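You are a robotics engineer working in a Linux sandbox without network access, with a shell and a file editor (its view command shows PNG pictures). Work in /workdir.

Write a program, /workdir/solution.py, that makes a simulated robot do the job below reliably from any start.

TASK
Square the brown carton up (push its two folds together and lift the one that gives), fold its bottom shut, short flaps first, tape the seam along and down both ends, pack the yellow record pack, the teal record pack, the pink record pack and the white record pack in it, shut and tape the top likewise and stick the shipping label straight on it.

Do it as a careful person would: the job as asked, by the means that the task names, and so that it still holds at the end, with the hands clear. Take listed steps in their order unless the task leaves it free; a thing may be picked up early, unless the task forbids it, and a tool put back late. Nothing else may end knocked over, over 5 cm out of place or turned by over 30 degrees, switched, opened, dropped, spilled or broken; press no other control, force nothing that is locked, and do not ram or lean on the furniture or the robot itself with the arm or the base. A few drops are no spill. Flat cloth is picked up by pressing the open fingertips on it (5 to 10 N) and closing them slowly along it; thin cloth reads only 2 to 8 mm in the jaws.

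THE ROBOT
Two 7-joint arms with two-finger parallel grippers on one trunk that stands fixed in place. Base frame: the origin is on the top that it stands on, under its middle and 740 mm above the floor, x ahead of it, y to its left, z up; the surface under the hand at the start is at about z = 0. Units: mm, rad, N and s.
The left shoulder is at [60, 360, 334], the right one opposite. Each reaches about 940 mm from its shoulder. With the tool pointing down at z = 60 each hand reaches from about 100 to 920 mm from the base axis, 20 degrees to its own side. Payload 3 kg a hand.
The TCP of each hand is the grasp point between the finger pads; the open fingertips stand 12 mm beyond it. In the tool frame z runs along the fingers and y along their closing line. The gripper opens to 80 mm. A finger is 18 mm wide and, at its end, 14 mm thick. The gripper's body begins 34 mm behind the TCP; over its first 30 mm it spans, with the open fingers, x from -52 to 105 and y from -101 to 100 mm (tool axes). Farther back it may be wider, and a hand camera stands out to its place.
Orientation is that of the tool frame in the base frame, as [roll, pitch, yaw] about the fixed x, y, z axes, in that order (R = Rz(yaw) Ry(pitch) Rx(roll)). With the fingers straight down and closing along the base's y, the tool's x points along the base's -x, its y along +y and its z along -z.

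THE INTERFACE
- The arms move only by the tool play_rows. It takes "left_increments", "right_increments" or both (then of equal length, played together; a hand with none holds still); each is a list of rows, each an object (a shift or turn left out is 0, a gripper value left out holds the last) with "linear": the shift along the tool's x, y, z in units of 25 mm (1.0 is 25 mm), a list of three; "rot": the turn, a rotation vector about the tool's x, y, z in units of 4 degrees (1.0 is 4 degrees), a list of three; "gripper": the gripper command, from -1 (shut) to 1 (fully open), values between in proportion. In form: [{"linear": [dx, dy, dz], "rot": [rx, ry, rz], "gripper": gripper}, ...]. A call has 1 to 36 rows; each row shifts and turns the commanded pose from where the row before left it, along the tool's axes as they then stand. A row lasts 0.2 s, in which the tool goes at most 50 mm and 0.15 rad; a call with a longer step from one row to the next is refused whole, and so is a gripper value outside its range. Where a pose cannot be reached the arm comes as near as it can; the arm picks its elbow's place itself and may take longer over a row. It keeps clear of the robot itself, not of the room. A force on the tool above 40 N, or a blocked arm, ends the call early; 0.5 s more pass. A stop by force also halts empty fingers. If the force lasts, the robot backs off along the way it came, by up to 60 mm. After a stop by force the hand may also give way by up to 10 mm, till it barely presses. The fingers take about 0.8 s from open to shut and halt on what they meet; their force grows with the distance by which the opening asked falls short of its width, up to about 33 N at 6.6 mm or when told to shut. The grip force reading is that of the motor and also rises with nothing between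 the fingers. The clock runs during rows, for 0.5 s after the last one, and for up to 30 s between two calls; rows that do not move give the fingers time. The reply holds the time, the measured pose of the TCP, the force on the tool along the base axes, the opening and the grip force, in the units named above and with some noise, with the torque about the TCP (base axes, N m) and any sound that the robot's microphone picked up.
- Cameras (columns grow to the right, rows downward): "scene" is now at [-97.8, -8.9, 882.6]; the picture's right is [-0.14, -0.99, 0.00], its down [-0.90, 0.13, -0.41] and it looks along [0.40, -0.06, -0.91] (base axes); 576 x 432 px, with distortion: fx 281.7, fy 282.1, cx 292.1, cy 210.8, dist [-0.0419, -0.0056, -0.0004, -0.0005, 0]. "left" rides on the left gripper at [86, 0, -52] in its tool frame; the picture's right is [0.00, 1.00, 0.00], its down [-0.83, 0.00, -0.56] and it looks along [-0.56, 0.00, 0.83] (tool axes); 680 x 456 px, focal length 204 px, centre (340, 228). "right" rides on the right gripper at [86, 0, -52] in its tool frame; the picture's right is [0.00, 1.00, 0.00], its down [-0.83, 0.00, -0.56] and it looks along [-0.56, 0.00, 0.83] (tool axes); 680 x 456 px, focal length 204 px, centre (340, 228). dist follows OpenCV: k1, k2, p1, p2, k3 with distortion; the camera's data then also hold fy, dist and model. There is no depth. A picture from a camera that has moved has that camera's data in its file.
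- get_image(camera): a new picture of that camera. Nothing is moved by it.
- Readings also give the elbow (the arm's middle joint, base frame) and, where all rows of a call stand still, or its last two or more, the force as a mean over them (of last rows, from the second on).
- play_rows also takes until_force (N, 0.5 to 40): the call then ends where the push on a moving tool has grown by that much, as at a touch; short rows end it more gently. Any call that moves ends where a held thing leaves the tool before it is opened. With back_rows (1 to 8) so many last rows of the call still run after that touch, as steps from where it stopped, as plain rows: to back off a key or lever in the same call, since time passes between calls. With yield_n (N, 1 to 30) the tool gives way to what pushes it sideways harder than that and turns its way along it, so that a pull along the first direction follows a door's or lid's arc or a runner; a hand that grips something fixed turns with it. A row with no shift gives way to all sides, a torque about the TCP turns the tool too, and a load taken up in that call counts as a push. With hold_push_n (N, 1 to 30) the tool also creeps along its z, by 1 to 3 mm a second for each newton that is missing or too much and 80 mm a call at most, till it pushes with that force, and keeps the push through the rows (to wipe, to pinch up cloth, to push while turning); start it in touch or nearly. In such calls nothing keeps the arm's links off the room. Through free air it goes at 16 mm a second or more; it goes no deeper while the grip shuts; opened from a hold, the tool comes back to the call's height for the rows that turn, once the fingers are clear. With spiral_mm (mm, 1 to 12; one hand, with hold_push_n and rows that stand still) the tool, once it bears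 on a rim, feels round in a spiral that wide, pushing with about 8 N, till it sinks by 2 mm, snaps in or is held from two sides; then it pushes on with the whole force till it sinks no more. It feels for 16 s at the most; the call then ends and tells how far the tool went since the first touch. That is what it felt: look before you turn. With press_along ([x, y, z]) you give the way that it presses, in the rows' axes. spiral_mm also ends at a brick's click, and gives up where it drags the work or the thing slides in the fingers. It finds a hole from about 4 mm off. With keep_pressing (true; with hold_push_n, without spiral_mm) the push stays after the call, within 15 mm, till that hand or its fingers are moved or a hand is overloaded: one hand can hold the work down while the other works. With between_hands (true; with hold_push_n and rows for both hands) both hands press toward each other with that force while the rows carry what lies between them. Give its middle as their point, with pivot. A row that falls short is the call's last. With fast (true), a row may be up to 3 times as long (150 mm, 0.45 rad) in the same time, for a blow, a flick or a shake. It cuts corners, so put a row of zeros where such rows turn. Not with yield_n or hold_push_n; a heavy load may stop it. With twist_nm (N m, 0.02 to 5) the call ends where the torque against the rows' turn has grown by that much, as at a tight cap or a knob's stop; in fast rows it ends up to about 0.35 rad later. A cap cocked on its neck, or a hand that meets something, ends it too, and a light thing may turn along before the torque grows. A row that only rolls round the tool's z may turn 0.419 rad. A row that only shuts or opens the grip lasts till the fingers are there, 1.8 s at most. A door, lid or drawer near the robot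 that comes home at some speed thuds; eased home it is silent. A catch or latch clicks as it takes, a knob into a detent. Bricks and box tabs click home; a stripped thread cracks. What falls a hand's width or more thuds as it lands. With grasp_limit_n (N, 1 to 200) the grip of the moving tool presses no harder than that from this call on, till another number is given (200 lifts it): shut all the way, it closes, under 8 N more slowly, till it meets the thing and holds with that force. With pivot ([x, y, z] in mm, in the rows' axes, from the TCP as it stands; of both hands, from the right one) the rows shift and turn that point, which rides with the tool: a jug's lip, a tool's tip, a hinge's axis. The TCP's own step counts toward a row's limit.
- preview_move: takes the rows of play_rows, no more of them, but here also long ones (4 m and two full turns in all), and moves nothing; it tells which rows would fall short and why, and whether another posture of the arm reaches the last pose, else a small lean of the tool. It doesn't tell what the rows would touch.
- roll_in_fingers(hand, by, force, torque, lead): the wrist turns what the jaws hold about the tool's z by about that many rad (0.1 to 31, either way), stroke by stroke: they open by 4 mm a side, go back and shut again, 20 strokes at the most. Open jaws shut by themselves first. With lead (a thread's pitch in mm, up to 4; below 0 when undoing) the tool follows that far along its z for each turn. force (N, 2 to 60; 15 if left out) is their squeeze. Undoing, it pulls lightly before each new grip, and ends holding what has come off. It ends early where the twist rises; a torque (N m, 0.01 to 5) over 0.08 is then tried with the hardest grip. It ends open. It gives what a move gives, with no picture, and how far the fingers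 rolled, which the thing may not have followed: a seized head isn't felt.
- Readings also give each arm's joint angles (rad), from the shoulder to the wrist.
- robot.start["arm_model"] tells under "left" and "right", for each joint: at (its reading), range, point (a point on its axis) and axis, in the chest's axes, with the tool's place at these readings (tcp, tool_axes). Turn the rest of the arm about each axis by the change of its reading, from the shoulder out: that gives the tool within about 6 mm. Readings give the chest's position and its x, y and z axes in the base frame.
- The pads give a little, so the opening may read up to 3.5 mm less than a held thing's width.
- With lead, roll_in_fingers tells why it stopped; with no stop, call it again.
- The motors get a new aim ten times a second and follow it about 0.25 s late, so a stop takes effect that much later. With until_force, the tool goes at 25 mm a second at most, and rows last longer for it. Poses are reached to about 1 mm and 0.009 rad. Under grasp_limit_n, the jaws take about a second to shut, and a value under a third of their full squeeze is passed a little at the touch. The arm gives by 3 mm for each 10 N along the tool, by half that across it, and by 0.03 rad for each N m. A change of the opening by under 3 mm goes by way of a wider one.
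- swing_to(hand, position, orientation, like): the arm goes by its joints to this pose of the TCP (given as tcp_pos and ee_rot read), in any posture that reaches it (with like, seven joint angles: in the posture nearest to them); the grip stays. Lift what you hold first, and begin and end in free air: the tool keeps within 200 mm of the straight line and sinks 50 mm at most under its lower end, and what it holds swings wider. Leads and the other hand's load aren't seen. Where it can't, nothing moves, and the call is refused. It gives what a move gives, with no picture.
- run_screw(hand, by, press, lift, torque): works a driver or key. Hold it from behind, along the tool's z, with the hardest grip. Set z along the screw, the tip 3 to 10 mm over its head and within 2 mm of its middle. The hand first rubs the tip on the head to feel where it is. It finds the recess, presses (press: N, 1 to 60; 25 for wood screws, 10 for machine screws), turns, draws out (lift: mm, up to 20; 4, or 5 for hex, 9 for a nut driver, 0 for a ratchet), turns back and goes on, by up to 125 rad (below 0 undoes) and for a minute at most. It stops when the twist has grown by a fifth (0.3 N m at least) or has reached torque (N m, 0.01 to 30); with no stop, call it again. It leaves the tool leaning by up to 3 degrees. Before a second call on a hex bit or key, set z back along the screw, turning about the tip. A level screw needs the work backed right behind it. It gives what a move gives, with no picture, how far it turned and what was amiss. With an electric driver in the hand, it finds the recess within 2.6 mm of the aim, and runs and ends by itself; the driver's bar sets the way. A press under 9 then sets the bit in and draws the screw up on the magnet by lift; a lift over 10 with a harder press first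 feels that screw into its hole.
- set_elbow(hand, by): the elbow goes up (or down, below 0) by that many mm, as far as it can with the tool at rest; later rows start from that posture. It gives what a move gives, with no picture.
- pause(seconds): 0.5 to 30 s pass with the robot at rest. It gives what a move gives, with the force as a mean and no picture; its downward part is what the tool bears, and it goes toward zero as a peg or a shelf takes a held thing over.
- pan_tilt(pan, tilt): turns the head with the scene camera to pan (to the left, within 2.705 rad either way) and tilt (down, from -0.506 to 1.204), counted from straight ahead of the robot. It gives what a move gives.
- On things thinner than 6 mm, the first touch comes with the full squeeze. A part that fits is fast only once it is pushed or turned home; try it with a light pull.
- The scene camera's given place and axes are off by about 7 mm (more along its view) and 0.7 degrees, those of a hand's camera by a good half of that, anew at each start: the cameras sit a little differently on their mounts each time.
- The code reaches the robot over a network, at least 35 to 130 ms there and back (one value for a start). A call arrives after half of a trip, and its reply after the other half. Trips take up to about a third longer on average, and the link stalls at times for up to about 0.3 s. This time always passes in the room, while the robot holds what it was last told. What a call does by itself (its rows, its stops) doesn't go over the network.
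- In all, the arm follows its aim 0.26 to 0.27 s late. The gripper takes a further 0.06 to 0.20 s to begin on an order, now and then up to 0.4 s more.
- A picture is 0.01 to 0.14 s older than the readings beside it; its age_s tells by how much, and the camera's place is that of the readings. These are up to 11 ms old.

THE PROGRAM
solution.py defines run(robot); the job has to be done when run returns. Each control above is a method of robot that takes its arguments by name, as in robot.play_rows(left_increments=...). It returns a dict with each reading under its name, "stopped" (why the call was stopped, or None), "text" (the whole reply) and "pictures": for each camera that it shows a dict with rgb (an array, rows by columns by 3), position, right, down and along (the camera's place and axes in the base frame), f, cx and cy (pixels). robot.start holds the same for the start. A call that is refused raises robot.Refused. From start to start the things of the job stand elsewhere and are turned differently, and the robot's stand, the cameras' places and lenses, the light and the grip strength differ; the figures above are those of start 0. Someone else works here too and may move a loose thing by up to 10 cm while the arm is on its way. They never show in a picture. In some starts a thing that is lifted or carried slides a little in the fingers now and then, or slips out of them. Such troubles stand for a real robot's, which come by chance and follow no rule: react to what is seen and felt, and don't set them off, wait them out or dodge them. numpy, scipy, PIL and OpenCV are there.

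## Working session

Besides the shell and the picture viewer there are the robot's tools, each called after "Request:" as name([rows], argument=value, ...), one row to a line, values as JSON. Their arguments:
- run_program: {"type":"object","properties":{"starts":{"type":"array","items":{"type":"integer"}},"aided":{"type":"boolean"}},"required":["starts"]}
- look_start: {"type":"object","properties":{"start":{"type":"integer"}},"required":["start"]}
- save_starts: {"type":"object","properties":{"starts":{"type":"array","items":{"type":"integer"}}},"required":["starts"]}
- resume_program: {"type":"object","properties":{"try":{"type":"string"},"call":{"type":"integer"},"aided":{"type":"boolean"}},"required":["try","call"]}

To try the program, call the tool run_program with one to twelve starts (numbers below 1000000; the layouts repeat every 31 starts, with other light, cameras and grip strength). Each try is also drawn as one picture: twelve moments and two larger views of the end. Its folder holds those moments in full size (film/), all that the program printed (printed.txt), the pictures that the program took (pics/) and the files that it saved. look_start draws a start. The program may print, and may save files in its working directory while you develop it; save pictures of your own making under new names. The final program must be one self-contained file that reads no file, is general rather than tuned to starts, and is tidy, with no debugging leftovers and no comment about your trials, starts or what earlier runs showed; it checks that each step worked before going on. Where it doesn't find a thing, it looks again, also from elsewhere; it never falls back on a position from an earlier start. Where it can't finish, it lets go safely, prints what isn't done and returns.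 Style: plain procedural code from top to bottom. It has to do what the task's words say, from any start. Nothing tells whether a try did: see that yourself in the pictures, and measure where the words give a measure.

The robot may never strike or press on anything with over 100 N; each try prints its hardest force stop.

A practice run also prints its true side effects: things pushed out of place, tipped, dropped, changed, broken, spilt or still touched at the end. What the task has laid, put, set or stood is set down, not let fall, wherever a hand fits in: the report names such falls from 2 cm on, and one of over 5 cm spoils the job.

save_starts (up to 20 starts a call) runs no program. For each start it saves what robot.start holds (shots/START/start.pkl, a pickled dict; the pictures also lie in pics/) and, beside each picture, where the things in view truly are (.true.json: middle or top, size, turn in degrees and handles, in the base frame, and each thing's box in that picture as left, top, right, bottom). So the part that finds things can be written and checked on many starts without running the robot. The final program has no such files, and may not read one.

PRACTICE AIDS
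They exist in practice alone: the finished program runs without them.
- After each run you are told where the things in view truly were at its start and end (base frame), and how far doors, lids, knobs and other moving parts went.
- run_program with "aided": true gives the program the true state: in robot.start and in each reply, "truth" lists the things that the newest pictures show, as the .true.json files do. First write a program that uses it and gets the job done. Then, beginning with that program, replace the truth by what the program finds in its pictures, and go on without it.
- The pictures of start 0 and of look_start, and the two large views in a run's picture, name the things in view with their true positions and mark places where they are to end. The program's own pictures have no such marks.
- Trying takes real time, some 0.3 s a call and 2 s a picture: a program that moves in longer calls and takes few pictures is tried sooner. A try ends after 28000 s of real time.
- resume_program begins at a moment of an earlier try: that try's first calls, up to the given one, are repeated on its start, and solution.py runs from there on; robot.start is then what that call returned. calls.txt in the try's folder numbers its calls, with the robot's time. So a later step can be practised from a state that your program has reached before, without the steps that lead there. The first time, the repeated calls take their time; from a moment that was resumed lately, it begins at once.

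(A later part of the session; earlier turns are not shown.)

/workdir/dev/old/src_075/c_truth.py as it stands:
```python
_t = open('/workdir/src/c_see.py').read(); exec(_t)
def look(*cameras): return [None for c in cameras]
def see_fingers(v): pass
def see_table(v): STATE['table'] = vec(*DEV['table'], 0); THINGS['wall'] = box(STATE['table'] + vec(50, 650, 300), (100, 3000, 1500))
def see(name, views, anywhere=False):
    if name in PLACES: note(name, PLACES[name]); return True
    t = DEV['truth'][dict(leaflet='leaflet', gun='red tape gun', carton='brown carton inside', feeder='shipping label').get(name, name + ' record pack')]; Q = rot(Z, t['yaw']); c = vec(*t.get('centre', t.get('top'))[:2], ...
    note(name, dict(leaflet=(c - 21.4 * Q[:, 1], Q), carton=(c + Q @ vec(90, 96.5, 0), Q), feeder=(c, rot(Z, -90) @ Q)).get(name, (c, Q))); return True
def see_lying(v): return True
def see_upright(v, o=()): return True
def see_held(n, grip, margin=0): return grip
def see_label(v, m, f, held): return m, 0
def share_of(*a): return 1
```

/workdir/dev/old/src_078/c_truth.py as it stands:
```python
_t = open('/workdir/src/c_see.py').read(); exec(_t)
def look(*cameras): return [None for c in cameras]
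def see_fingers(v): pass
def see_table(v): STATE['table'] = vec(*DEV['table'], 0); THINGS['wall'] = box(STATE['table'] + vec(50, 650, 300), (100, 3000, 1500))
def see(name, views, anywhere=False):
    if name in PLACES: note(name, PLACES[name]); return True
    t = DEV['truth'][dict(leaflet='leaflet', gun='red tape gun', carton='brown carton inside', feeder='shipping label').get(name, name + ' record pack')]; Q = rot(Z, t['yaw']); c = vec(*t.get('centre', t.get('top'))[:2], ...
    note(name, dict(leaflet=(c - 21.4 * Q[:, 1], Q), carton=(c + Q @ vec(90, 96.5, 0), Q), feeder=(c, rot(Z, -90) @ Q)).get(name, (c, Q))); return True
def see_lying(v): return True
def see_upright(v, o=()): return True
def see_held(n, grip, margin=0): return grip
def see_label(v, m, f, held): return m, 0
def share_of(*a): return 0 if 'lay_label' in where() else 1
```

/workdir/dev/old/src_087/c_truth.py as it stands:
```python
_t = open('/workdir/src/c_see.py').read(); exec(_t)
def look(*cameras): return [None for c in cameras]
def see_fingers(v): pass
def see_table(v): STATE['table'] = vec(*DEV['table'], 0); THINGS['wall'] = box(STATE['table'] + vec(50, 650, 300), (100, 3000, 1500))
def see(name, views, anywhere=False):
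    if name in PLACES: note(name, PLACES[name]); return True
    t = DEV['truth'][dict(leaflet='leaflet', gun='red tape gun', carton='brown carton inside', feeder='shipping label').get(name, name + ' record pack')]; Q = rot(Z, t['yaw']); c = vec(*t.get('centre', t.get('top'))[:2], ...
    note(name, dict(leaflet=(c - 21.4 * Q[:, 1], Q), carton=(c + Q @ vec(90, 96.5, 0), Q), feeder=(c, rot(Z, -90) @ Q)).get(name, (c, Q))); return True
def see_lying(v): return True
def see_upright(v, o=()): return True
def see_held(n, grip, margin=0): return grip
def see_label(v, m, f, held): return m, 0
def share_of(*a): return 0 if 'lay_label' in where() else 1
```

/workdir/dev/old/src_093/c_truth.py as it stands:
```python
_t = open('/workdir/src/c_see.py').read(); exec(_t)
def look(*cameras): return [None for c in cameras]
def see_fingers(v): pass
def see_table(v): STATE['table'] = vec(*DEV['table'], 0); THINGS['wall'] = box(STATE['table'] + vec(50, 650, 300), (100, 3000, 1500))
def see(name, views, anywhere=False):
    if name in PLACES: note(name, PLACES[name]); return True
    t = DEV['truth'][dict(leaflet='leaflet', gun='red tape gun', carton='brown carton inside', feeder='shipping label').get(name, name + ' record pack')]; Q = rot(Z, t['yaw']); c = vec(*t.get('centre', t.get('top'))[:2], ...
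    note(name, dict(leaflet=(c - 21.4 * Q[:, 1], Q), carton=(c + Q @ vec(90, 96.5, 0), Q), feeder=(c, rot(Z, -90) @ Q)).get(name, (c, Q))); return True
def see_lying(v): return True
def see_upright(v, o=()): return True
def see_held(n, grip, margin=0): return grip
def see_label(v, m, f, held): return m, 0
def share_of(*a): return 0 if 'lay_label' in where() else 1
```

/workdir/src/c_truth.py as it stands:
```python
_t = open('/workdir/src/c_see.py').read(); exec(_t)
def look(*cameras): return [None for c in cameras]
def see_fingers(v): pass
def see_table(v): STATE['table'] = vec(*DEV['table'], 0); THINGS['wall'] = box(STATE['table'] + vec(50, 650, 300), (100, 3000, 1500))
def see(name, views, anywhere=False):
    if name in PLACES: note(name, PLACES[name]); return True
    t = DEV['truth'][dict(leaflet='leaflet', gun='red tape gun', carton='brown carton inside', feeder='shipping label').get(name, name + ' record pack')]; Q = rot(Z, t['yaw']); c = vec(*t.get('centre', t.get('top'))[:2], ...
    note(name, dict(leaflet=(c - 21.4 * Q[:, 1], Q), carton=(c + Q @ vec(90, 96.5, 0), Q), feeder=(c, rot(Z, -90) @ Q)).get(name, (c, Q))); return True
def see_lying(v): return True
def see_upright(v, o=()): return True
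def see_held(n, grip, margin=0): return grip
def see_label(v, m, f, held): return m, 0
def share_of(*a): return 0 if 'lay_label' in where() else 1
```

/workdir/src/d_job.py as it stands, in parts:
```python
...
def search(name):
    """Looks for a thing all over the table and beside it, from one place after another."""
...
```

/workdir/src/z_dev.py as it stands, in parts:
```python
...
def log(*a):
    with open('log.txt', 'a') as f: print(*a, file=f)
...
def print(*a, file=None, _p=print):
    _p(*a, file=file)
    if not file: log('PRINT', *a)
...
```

```bash
cd /workdir/dev; cat > _t.py <<'E'
import glob,re,numpy as np,collections
for f in sorted(glob.glob('/workdir/runs/0[6-9]*/log.txt')):
    if not re.search(r'/0(66|67|70|75|78|87|93)_',f): continue
    last={}; out=[]
    for l in open(f):
        m=re.match(r'\s+see#(\d+) (\w+) \[\s*(-?\d+)\.\s+(-?\d+)\.\] (-?\d+) sh(\d+)',l)
        if m and int(m[6])>22:
            p=np.array([int(m[3]),int(m[4])])
            if m[2] in last and m[2]!='table' and np.hypot(*(p-last[m[2]]))>22: out.append('%s#%s %d'%(m[2],m[1],np.hypot(*(p-last[m[2]]))))
            last[m[2]]=p
        elif l.startswith('#'):
            w=l.split()[2] if len(l.split())>2 else ''
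            if re.search('grasp|let_go|stand_pack|stow\.\w+$',w) or 'left the tool' in l: [last.pop(k,0) for k in ('gun','yellow','teal','pink','white')]
            if re.search('slide|carry|square$',w): last.pop('carton',0); last.pop('label',0)
    if out: print(f.split('/')[-2],out)
E
python _t.py
```

```text
066_start32 ['gun#230 896', 'gun#422 886']
066_start35 ['teal#81 50', 'teal#90 50', 'teal#96 50', 'teal#114 50', 'teal#120 50']
066_start41 ['gun#281 850', 'gun#472 853']
066_start45 ['gun#201 843', 'gun#391 836']
066_start46 ['gun#214 864', 'gun#403 857']
066_start48 ['gun#227 911', 'gun#423 909']
066_start56 ['gun#217 863', 'gun#410 854']
067_start62 ['gun#224 850', 'gun#418 997', 'carton#506 115']
067_start64 ['gun#226 875', 'gun#418 993']
067_start66 ['gun#218 890', 'gun#408 996']
067_start73 ['gun#220 928', 'gun#405 1046']
067_start74 ['gun#244 901']
067_start75 ['gun#209 853', 'gun#397 948', 'feeder#438 64', 'feeder#441 65', 'feeder#447 67', 'feeder#454 65', 'feeder#459 65', 'feeder#463 65', 'feeder#472 65', 'feeder#476 64', 'feeder#491 64', 'feeder#494 65', 'feeder#500 66', 'feeder#507 65', 'feeder#517 65', 'feeder#521 65', 'feeder#527 67', 'feeder#534 64']
067_start78 ['gun#217 855', 'gun#409 995', 'carton#496 115']
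067_start80 ['gun#219 836', 'gun#409 996']
067_start85 ['gun#218 908', 'gun#409 1043']
067_start87 ['gun#224 862', 'gun#416 995']
070_start100 ['gun#241 862', 'gun#437 991']
070_start106 ['gun#227 847', 'gun#426 943']
070_start111 ['gun#222 858', 'gun#415 993']
070_start113 ['gun#253 841']
070_start115 ['gun#220 887', 'gun#411 1044']
070_start117 ['gun#226 851', 'gun#420 996']
070_start58 ['gun#210 864', 'gun#402 993']
070_start59 ['gun#239 860', 'gun#441 992']
070_start60 ['gun#202 866', 'gun#394 993']
070_start61 ['gun#236 863']
070_start74 ['gun#223 894', 'gun#414 994']
075_start125 ['gun#244 898', 'gun#456 1044']
075_start131 ['gun#258 868', 'gun#468 993']
075_start133 ['gun#266 53', 'gun#271 52', 'gun#334 53', 'gun#363 53', 'gun#408 863', 'gun#622 996']
075_start136 ['gun#251 897', 'gun#468 995']
075_start137 ['gun#244 843', 'gun#453 944']
075_start138 ['gun#256 877', 'gun#497 997']
075_start140 ['gun#257 857', 'gun#470 994']
075_start142 ['gun#274 852', 'gun#483 995']
075_start143 ['gun#269 874', 'gun#479 994']
075_start144 ['gun#276 841', 'gun#483 997']
075_start145 ['gun#272 859', 'gun#490 1044']
075_start146 ['gun#285 887', 'gun#502 1046']
078_start155 ['gun#255 856', 'gun#464 994']
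078_start157 ['gun#236 872', 'gun#424 170', 'gun#428 130', 'gun#499 92', 'gun#573 152', 'gun#573 152', 'gun#573 170', 'gun#576 130']
078_start158 ['gun#255 955', 'gun#467 1043']
078_start159 ['gun#248 890', 'gun#460 995']
078_start160 ['gun#243 878', 'gun#452 995']
078_start161 ['gun#243 853', 'gun#449 995']
078_start163 ['gun#248 864', 'gun#453 996']
078_start164 ['gun#195 90', 'gun#195 169', 'gun#195 169', 'gun#195 170', 'gun#201 131', 'gun#211 90', 'gun#211 170', 'gun#211 170', 'gun#211 173', 'gun#217 132', 'gun#315 877', 'gun#521 994']
078_start165 ['gun#262 854', 'gun#473 994']
078_start166 ['gun#254 936', 'gun#462 1048']
078_start170 ['gun#246 864', 'gun#454 993']
078_start172 ['gun#242 905', 'gun#450 994']
087_start187 ['gun#42 91', 'gun#285 929', 'gun#498 1044']
087_start193 ['gun#278 930', 'gun#497 993']
087_start198 ['gun#287 931', 'gun#498 995']
087_start199 ['gun#259 935', 'gun#468 943']
087_start200 ['gun#291 931', 'gun#501 996']
087_start202 ['gun#520 994']
087_start204 ['gun#268 928', 'gun#479 993']
087_start205 ['gun#265 929', 'gun#478 994']
087_start206 ['gun#290 92', 'gun#508 992']
087_start207 ['gun#262 929', 'gun#472 1045']
087_start208 ['gun#283 89', 'gun#314 90', 'gun#565 1042']
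087_start209 ['gun#266 934', 'gun#476 1042']
093_start137 ['gun#274 927', 'gun#503 942']
093_start143 ['gun#275 934', 'gun#516 996']
093_start144 ['gun#286 928', 'gun#525 997']
093_start161 ['gun#298 931', 'gun#528 993']
093_start210 ['gun#279 930', 'gun#511 996']
093_start211 ['gun#287 931', 'gun#522 991']
093_start217 ['gun#280 930', 'gun#517 999']
093_start218 ['gun#284 933', 'gun#519 1041']
093_start224 ['gun#292 935', 'gun#530 991']
093_start226 ['gun#284 933', 'gun#521 993']
093_start230 ['gun#278 932', 'gun#514 943']
093_start235 ['gun#296 930', 'gun#535 990']/workdir/dev/_t.py:13: SyntaxWarning: invalid escape sequence '\.'
  if re.search('grasp|let_go|stand_pack|stow\.\w+$',w) or 'left the tool' in l: [last.pop(k,0) for k in ('gun','yellow','teal','pink','white')]
```

```bash
cd /workdir/dev; cat drop_exp.py; cat /tmp/all.txt | wc -l; grep -c STOP /tmp/all.txt
```

```text
def drop_once(rng):
    take_gun([GUN_GRIP])
    lead=[on_seam(GUN_GRIP,*s) for s in ((230, 53, 10, 135, 21), (-60, 53, 10, 135, 21), (-122, 38, 7, 40), (-142, 5, 5))]
    goal=ranked(R,lead,alone=True)[0][1]; blocks=room()+carton(92); path=route(R,goal,blocks,0)
    t=rng.uniform(0,1)**1.5*(len(path)-1); k=int(t)
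    for q in path[1:k+1]: swing(R,q,blocks)
    q=path[k]+(path[k+1]-path[k])*(t-k); swing(R,q,blocks)
    p,Q=measured(R); G=Q@GUN_GRIP[1].T
    STATE.pop('held',None); LOAD.clear()
    with suppress(Trouble): go(R,AIM[R],AIM[R],moved(AIM[R],-70*AIM[R][1][:,2]),grip=80)
    with suppress(Trouble): shift(R,3*Z)
    command('pause',seconds=1.5)
    log('DROP',p.round(),'gz',G[:,2].round(1))
def run(robot):
    keep(robot.start); DEV['n']=0
    STATE.update(robot=robot, readings=robot.start); AIM.update({hand: measured(hand) for hand in (L, R)})
    rng=np.random.default_rng(int(abs(robot.start['pictures']['scene']['rgb'].sum())))
    try:
        for s in job()[:8]: assert attempt(*s)
        put_gun_handy()
        for n in range(4):
            drop_once(rng); retreat()
            try: look_again(); log('FOUND',PLACES['gun'][0].round(),'%.0f'%azimuth(PLACES['gun'][1][:,0]),'tilt %.0f'%np.degrees(np.arccos(np.clip(PLACES['gun'][1][2,2],-1,1))),(PLACES['gun'][0]+PLACES['gun'][1]@vec(-94,-17,0)).round())
            finally: t=DEV['truth']['red tape gun']; log('TRUE #%d'%DEV['n'],t['centre'],t['yaw'],t['tilt'],t['handles'],'fresh' if 'red tape gun' in DEV['fresh'] else '')
            assert attempt('recovering',put_gun_handy,()); log('RECOVERED')
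    except Exception as e: log('FAILED',repr(e),[l.split()[-1] for l in traceback.format_exc().split('\n') if 'File' in l])
    look(SCENE)
52
0
```

```bash
cd /workdir; ls; ls src dev; wc -l src/*.py; cat dev/mk.sh
```

```text
__pycache__
dev
pics
runs
shots
solution.py
src
start0
dev:
_e.py
_t.py
all.sh
b.sh
blame.py
cg.py
com.py
ctx.sh
droop.py
drop_exp.py
e1.py
ed.py
ends.py
ev.py
exp_a.py
exp_b.py
exp_r.py
fake.py
fg.py
flip.py
fv.py
gp.py
gs.py
gun.py
gv.py
hv.py
jumps.py
kin.py
last.sh
lib1.py
lib2.py
lifts.py
lim.py
lp.py
mc.py
mc2.py
mk.sh
mkres.py
model.py
mont.py
off.py
off2.py
old
opt1.py
opt2.py
opt3.py
opt4.py
opt5.py
opt6.py
opt7.py
r25.py
rec.py
res.sh
rf.py
rp.py
rt.py
s1.py
s2.py
s3.py
s4.py
s5.py
s6.py
s7.py
shares.py
show.py
sv.py
sw.py
swings.txt
t1.py
t2.py
t3.py
t4.py
t5.py
t6.py
tables.json
tf.py
tx.py
uv.py
vis.py
why.py
world.py

src:
a_base.py
b_arm.py
c_see.py
c_truth.py
d_job.py
z_dev.py
   289 src/a_base.py
   352 src/b_arm.py
   491 src/c_see.py
    13 src/c_truth.py
  1122 src/d_job.py
    78 src/z_dev.py
  2345 total
#!/bin/bash
# mk.sh truth|see|final [extra file]
cd /workdir/src
case $1 in truth) cat a_base.py b_arm.py c_truth.py d_job.py z_dev.py $2;; see) cat a_base.py b_arm.py c_see.py d_job.py z_dev.py $2;; final) cat a_base.py b_arm.py c_see.py d_job.py;; esac > ../solution.py
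python3 -m py_compile ../solution.py && wc -l ../solution.py
```

```bash
cd /workdir; cat src/a_base.py
```

```text
"""Squares the carton up, tapes its bottom, packs the four record packs, tapes its top and labels it.

Lengths are in mm and angles in degrees, but joint angles in rad.  A pose is a pair (position, axes),
and a way is a list of poses.
"""
import re
from contextlib import suppress
from functools import lru_cache

import cv2
import numpy as np
from scipy.linalg import block_diag
from scipy.spatial.transform import Rotation

L, R, SCENE = 'left', 'right', 'scene'
X, Y, Z = np.eye(3)
PACKS = ('yellow', 'teal', 'pink', 'white')

STATE = {}   # the robot, its newest readings and what has been measured
AIM = {}     # hand -> its commanded pose
LOAD = {}    # hand -> balls (x, y, z, radius in the tool frame) round what it carries
PLACES = {}  # name -> the pose in which a loose thing was last seen or left
THINGS = {}  # name -> box round a thing that the arms have to keep clear of
HEARD = []   # sounds that the microphone has picked up


class Trouble(Exception):
    """A step did not work."""


class Unseen(Trouble):
    """A thing does not show in the pictures."""


class Slipped(Trouble):
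    """What a hand held has left it."""


# ---------------------------------------------------------------- geometry

def vec(*numbers):
    return np.array(numbers, float)


def unit(v):
    return v / np.linalg.norm(v, axis=-1, keepdims=True)


def length(v):
    return np.linalg.norm(v, axis=-1)


def sin(angle):
    return np.sin(np.radians(angle))


def cos(angle):
    return np.cos(np.radians(angle))


def rot(axis, angle):
    return Rotation.from_rotvec(np.multiply.outer(np.radians(angle), axis)).as_matrix()


def azimuth(v):
    return np.degrees(np.arctan2(v[1], v[0]))


def wrapped(angle, period=360):
    return (angle + period / 2) % period - period / 2


def frame(z, x):
    """Axes with this z, and with x as near to the given one as it can be."""
    z = unit(z)
    x = unit(x - z * (x @ z))
    return np.column_stack([x, np.cross(z, x), z])


def leaning(out, lean, camera):
    """Tool axes with the fingers down, the wrist leant toward out and the hand camera on the given side."""
    return frame(-Z * cos(lean) - out * sin(lean), camera)


def touching(point, normal, axes, opening=0):
    """The pose in which the fingertips, centred on the point, just touch the plane through it."""
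    depth = 9 * abs(normal @ axes[:, 0]) + (opening / 2 + 14) * abs(normal @ axes[:, 1])
    return point - 12 * axes[:, 2] + depth * normal, axes


def viewing(eye, target, up):
    """The pose that puts the hand camera at eye, looking at the target."""
    view = frame(target - eye, up)
    axes = view @ rot(Y, 34.3)
    return eye - axes @ vec(86, 0, -52), axes


def holding(origin, axes, grip):
    """The grip, which is a pose in the frame of a thing, in the base frame."""
    return origin + axes @ grip[0], axes @ grip[1]


def box(centre, size, axes=np.eye(3)):
    return dict(centre=vec(*centre), half=vec(*size) / 2, axes=axes)


def gap(centres, radii, block):
    """Distances from balls to a box."""
    d = np.abs((centres - block['centre']) @ block['axes']) - block['half']
    return length(np.maximum(d, 0)) + np.minimum(d.max(-1), 0) - radii


def apart(centres, radii, centres2, radii2):
    """The least distance between two sets of balls."""
    return (length(centres[..., :, None, :] - centres2[..., None, :, :]) - radii[:, None] - radii2).min((-1, -2))


def between(a, b, count):
    """So many poses, evenly spaced after a and ending with b."""
    turn = Rotation.from_matrix(a[1].T @ b[1]).as_rotvec()
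    shares = np.arange(1, count + 1)[:, None] / count
    return list(zip(a[0] + shares * (b[0] - a[0]), a[1] @ Rotation.from_rotvec(shares * turn).as_matrix()))


def steps(a, b, stride, turn):
    """How many steps of at most stride mm and turn rad lead from pose a to pose b."""
    need = max(length(b[0] - a[0]) / stride, Rotation.from_matrix(a[1].T @ b[1]).magnitude() / turn)
    return max(1, int(np.ceil(need - 1e-6)))


def in_step(ways, stride=24, turn=0.11):
    """The hands' ways cut into short steps that they take together."""
    fine = {hand: way[:1] for hand, way in ways.items()}
    for poses in list(zip(*ways.values()))[1:]:
        count = max(steps(fine[hand][-1], pose, stride, turn) for hand, pose in zip(ways, poses))
        for hand, pose in zip(ways, poses):
            fine[hand] += between(fine[hand][-1], pose, count)
    return fine


def both(poses):
    """A way for each hand, from a list of {hand: pose}."""
    return {hand: [pose[hand] for pose in poses] for hand in (L, R)}


def script(moves):
    """One way for each hand from a row of moves; a hand that a move leaves out holds still."""
    ways = {L: [], R: []}
    for move in moves:
        count = len(next(iter(move.values())))
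        for hand in ways:
            ways[hand] += move.get(hand, ways[hand][-1:] * count)
    return ways


# ---------------------------------------------------------------- readings and straight moves

def other(hand):
    return L if hand == R else R


def measured(hand):
    now = STATE['readings']
    return vec(*now[hand + '_tcp_pos']), Rotation.from_euler('xyz', now[hand + '_ee_rot']).as_matrix()


def force(hand):
    now = STATE['readings']
    return vec(*now.get(hand + '_mean force', now[hand + '_ft_force']))


def width(hand):
    return STATE['readings'][hand + '_width']


def joints(hand):
    return vec(*STATE['readings'][hand + '_joint angles'])


def command(name, **arguments):
    """Calls a control that moves the robot, and tells why it was stopped ('' if it was not)."""
    reply = STATE['readings'] = getattr(STATE['robot'], name)(**arguments)
    HEARD.extend(re.findall(r'\w+', reply.get('heard') or ''))
    stopped = reply['stopped'] or ''
    if stopped:
        AIM.update({hand: measured(hand) for hand in (L, R)})
    if LOAD and 'left the tool' in stopped:
        STATE.pop('held', None)
        LOAD.clear()
        raise Slipped('it slipped out of the fingers')
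    return stopped


def rows(way, opening):
    result = []
    for (p, axes), (p2, axes2) in zip(way, way[1:]):
        turn = np.degrees(Rotation.from_matrix(axes.T @ axes2).as_rotvec())
        result.append({'linear': ((p2 - p) @ axes / 25).tolist(), 'rot': (turn / 4).tolist()})
        if opening is not None:
            result[-1]['gripper'] = opening / 40 - 1
    return result


def play(ways, grips=None, stride=45, turn=0.14, rest=0, retries=0, **options):
    """Moves the hands together along their ways, and then holds still for rest rows.

    After a stop by force it creeps on past that place, so many times.
    """
    ways = in_step({hand: [AIM[hand]] + way + way[-1:] * rest for hand, way in ways.items()}, stride, turn)
    count = len(next(iter(ways.values())))
    for first in range(0, count - 1, 36):
        before = dict(AIM)
        part = {hand: way[first:first + 37] for hand, way in ways.items()}
        increments = {hand + '_increments': rows(way, (grips or {}).get(hand)) for hand, way in part.items()}
        stopped = command('play_rows', **increments, **options)
        if stopped and retries:
            row = re.search(r'row (\d+)', stopped)
            onward = min(first + (int(row[1]) - 1 if row else 36), count - 1)
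            remaining = {hand: ways.get(hand, [before[hand]] * count)[onward:] for hand in (L, R)}
            play({hand: way[:3] for hand, way in remaining.items()}, grips, 1.5, turn, 0, retries - 1)
            return play({hand: way[3:] or way[-1:] for hand, way in remaining.items()},
                        grips, stride, turn, rest, retries - 1)
        if stopped:
            raise Trouble(stopped)
        for hand, way in part.items():
            AIM[hand] = (measured(hand)[0], way[-1][1]) if 'hold_push_n' in options else way[-1]
        for hand, way in part.items():
            if any(key.startswith(hand + ' hand out of reach') for key in STATE['readings']):
                AIM[hand] = measured(hand)
                if steps(AIM[hand], way[-1], 12, 0.08) > 1:
                    raise Trouble('a pose is out of reach')


def go(hand, *poses, grip=None, **options):
    play({hand: list(poses) or [AIM[hand]]}, {hand: grip}, **options)


def moved(pose, shift):
    return pose[0] + shift, pose[1]


def shift(hand, by, **options):
    go(hand, moved(AIM[hand], by), **options)


def feel(shifts, newtons, stride=1.5):
    """Shifts the hands slowly until they meet something, and tells whether they did."""
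    start = dict(AIM)
    ways = in_step({hand: [start[hand], moved(start[hand], by)] for hand, by in shifts.items()}, stride)
    stopped = command('play_rows', until_force=newtons,
                      **{hand + '_increments': rows(way, None) for hand, way in ways.items()})
    for hand, by in shifts.items():
        if not stopped:
            AIM[hand] = ways[hand][-1]
        elif "row's line" in stopped:
            AIM[hand] = moved(start[hand], unit(by) * ((measured(hand)[0] - start[hand][0]) @ unit(by)))
    return bool(stopped)


def bear_down(hand, newtons, weight=0):
    """Raises or lowers the hand till it presses down with about that force, and tells by how much it did."""
    start = AIM[hand][0]
    for leeway in np.linspace(1.5, 3.5, 9):
        excess = force(hand)[2] + weight - newtons
        if abs(excess) < leeway:
            return AIM[hand][0] - start
        shift(hand, Z * np.clip(excess / 3, -2.5, 2.5), stride=1.3, rest=3, retries=1)
    raise Trouble('the carton is not where the hand should press on it')


def slide(hand, pose, newtons, stride):
    """Slides the fingertips, pressed down with that force, to the pose's place on what they touch."""
    for _ in range(4):
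        height = AIM[hand][0][2] + (AIM[hand][1] - pose[1])[2] @ vec(9 * np.sign(-pose[1][2, 0]), 0, 12)
        try:
            return go(hand, (vec(*pose[0][:2], height), pose[1]), stride=stride, turn=0.05, rest=2,
                      hold_push_n=newtons, press_along=unit(-(AIM[hand][1] + pose[1])[2]).tolist())
        except Trouble:
            continue
    raise Trouble('the fingertips do not slide on')


def settle(*hands):
    """Takes out what is left between the commanded poses and the measured ones."""
    ways = {hand: [AIM[hand]] for hand in hands}
    AIM.update({hand: measured(hand) for hand in hands})
    play(ways)
```

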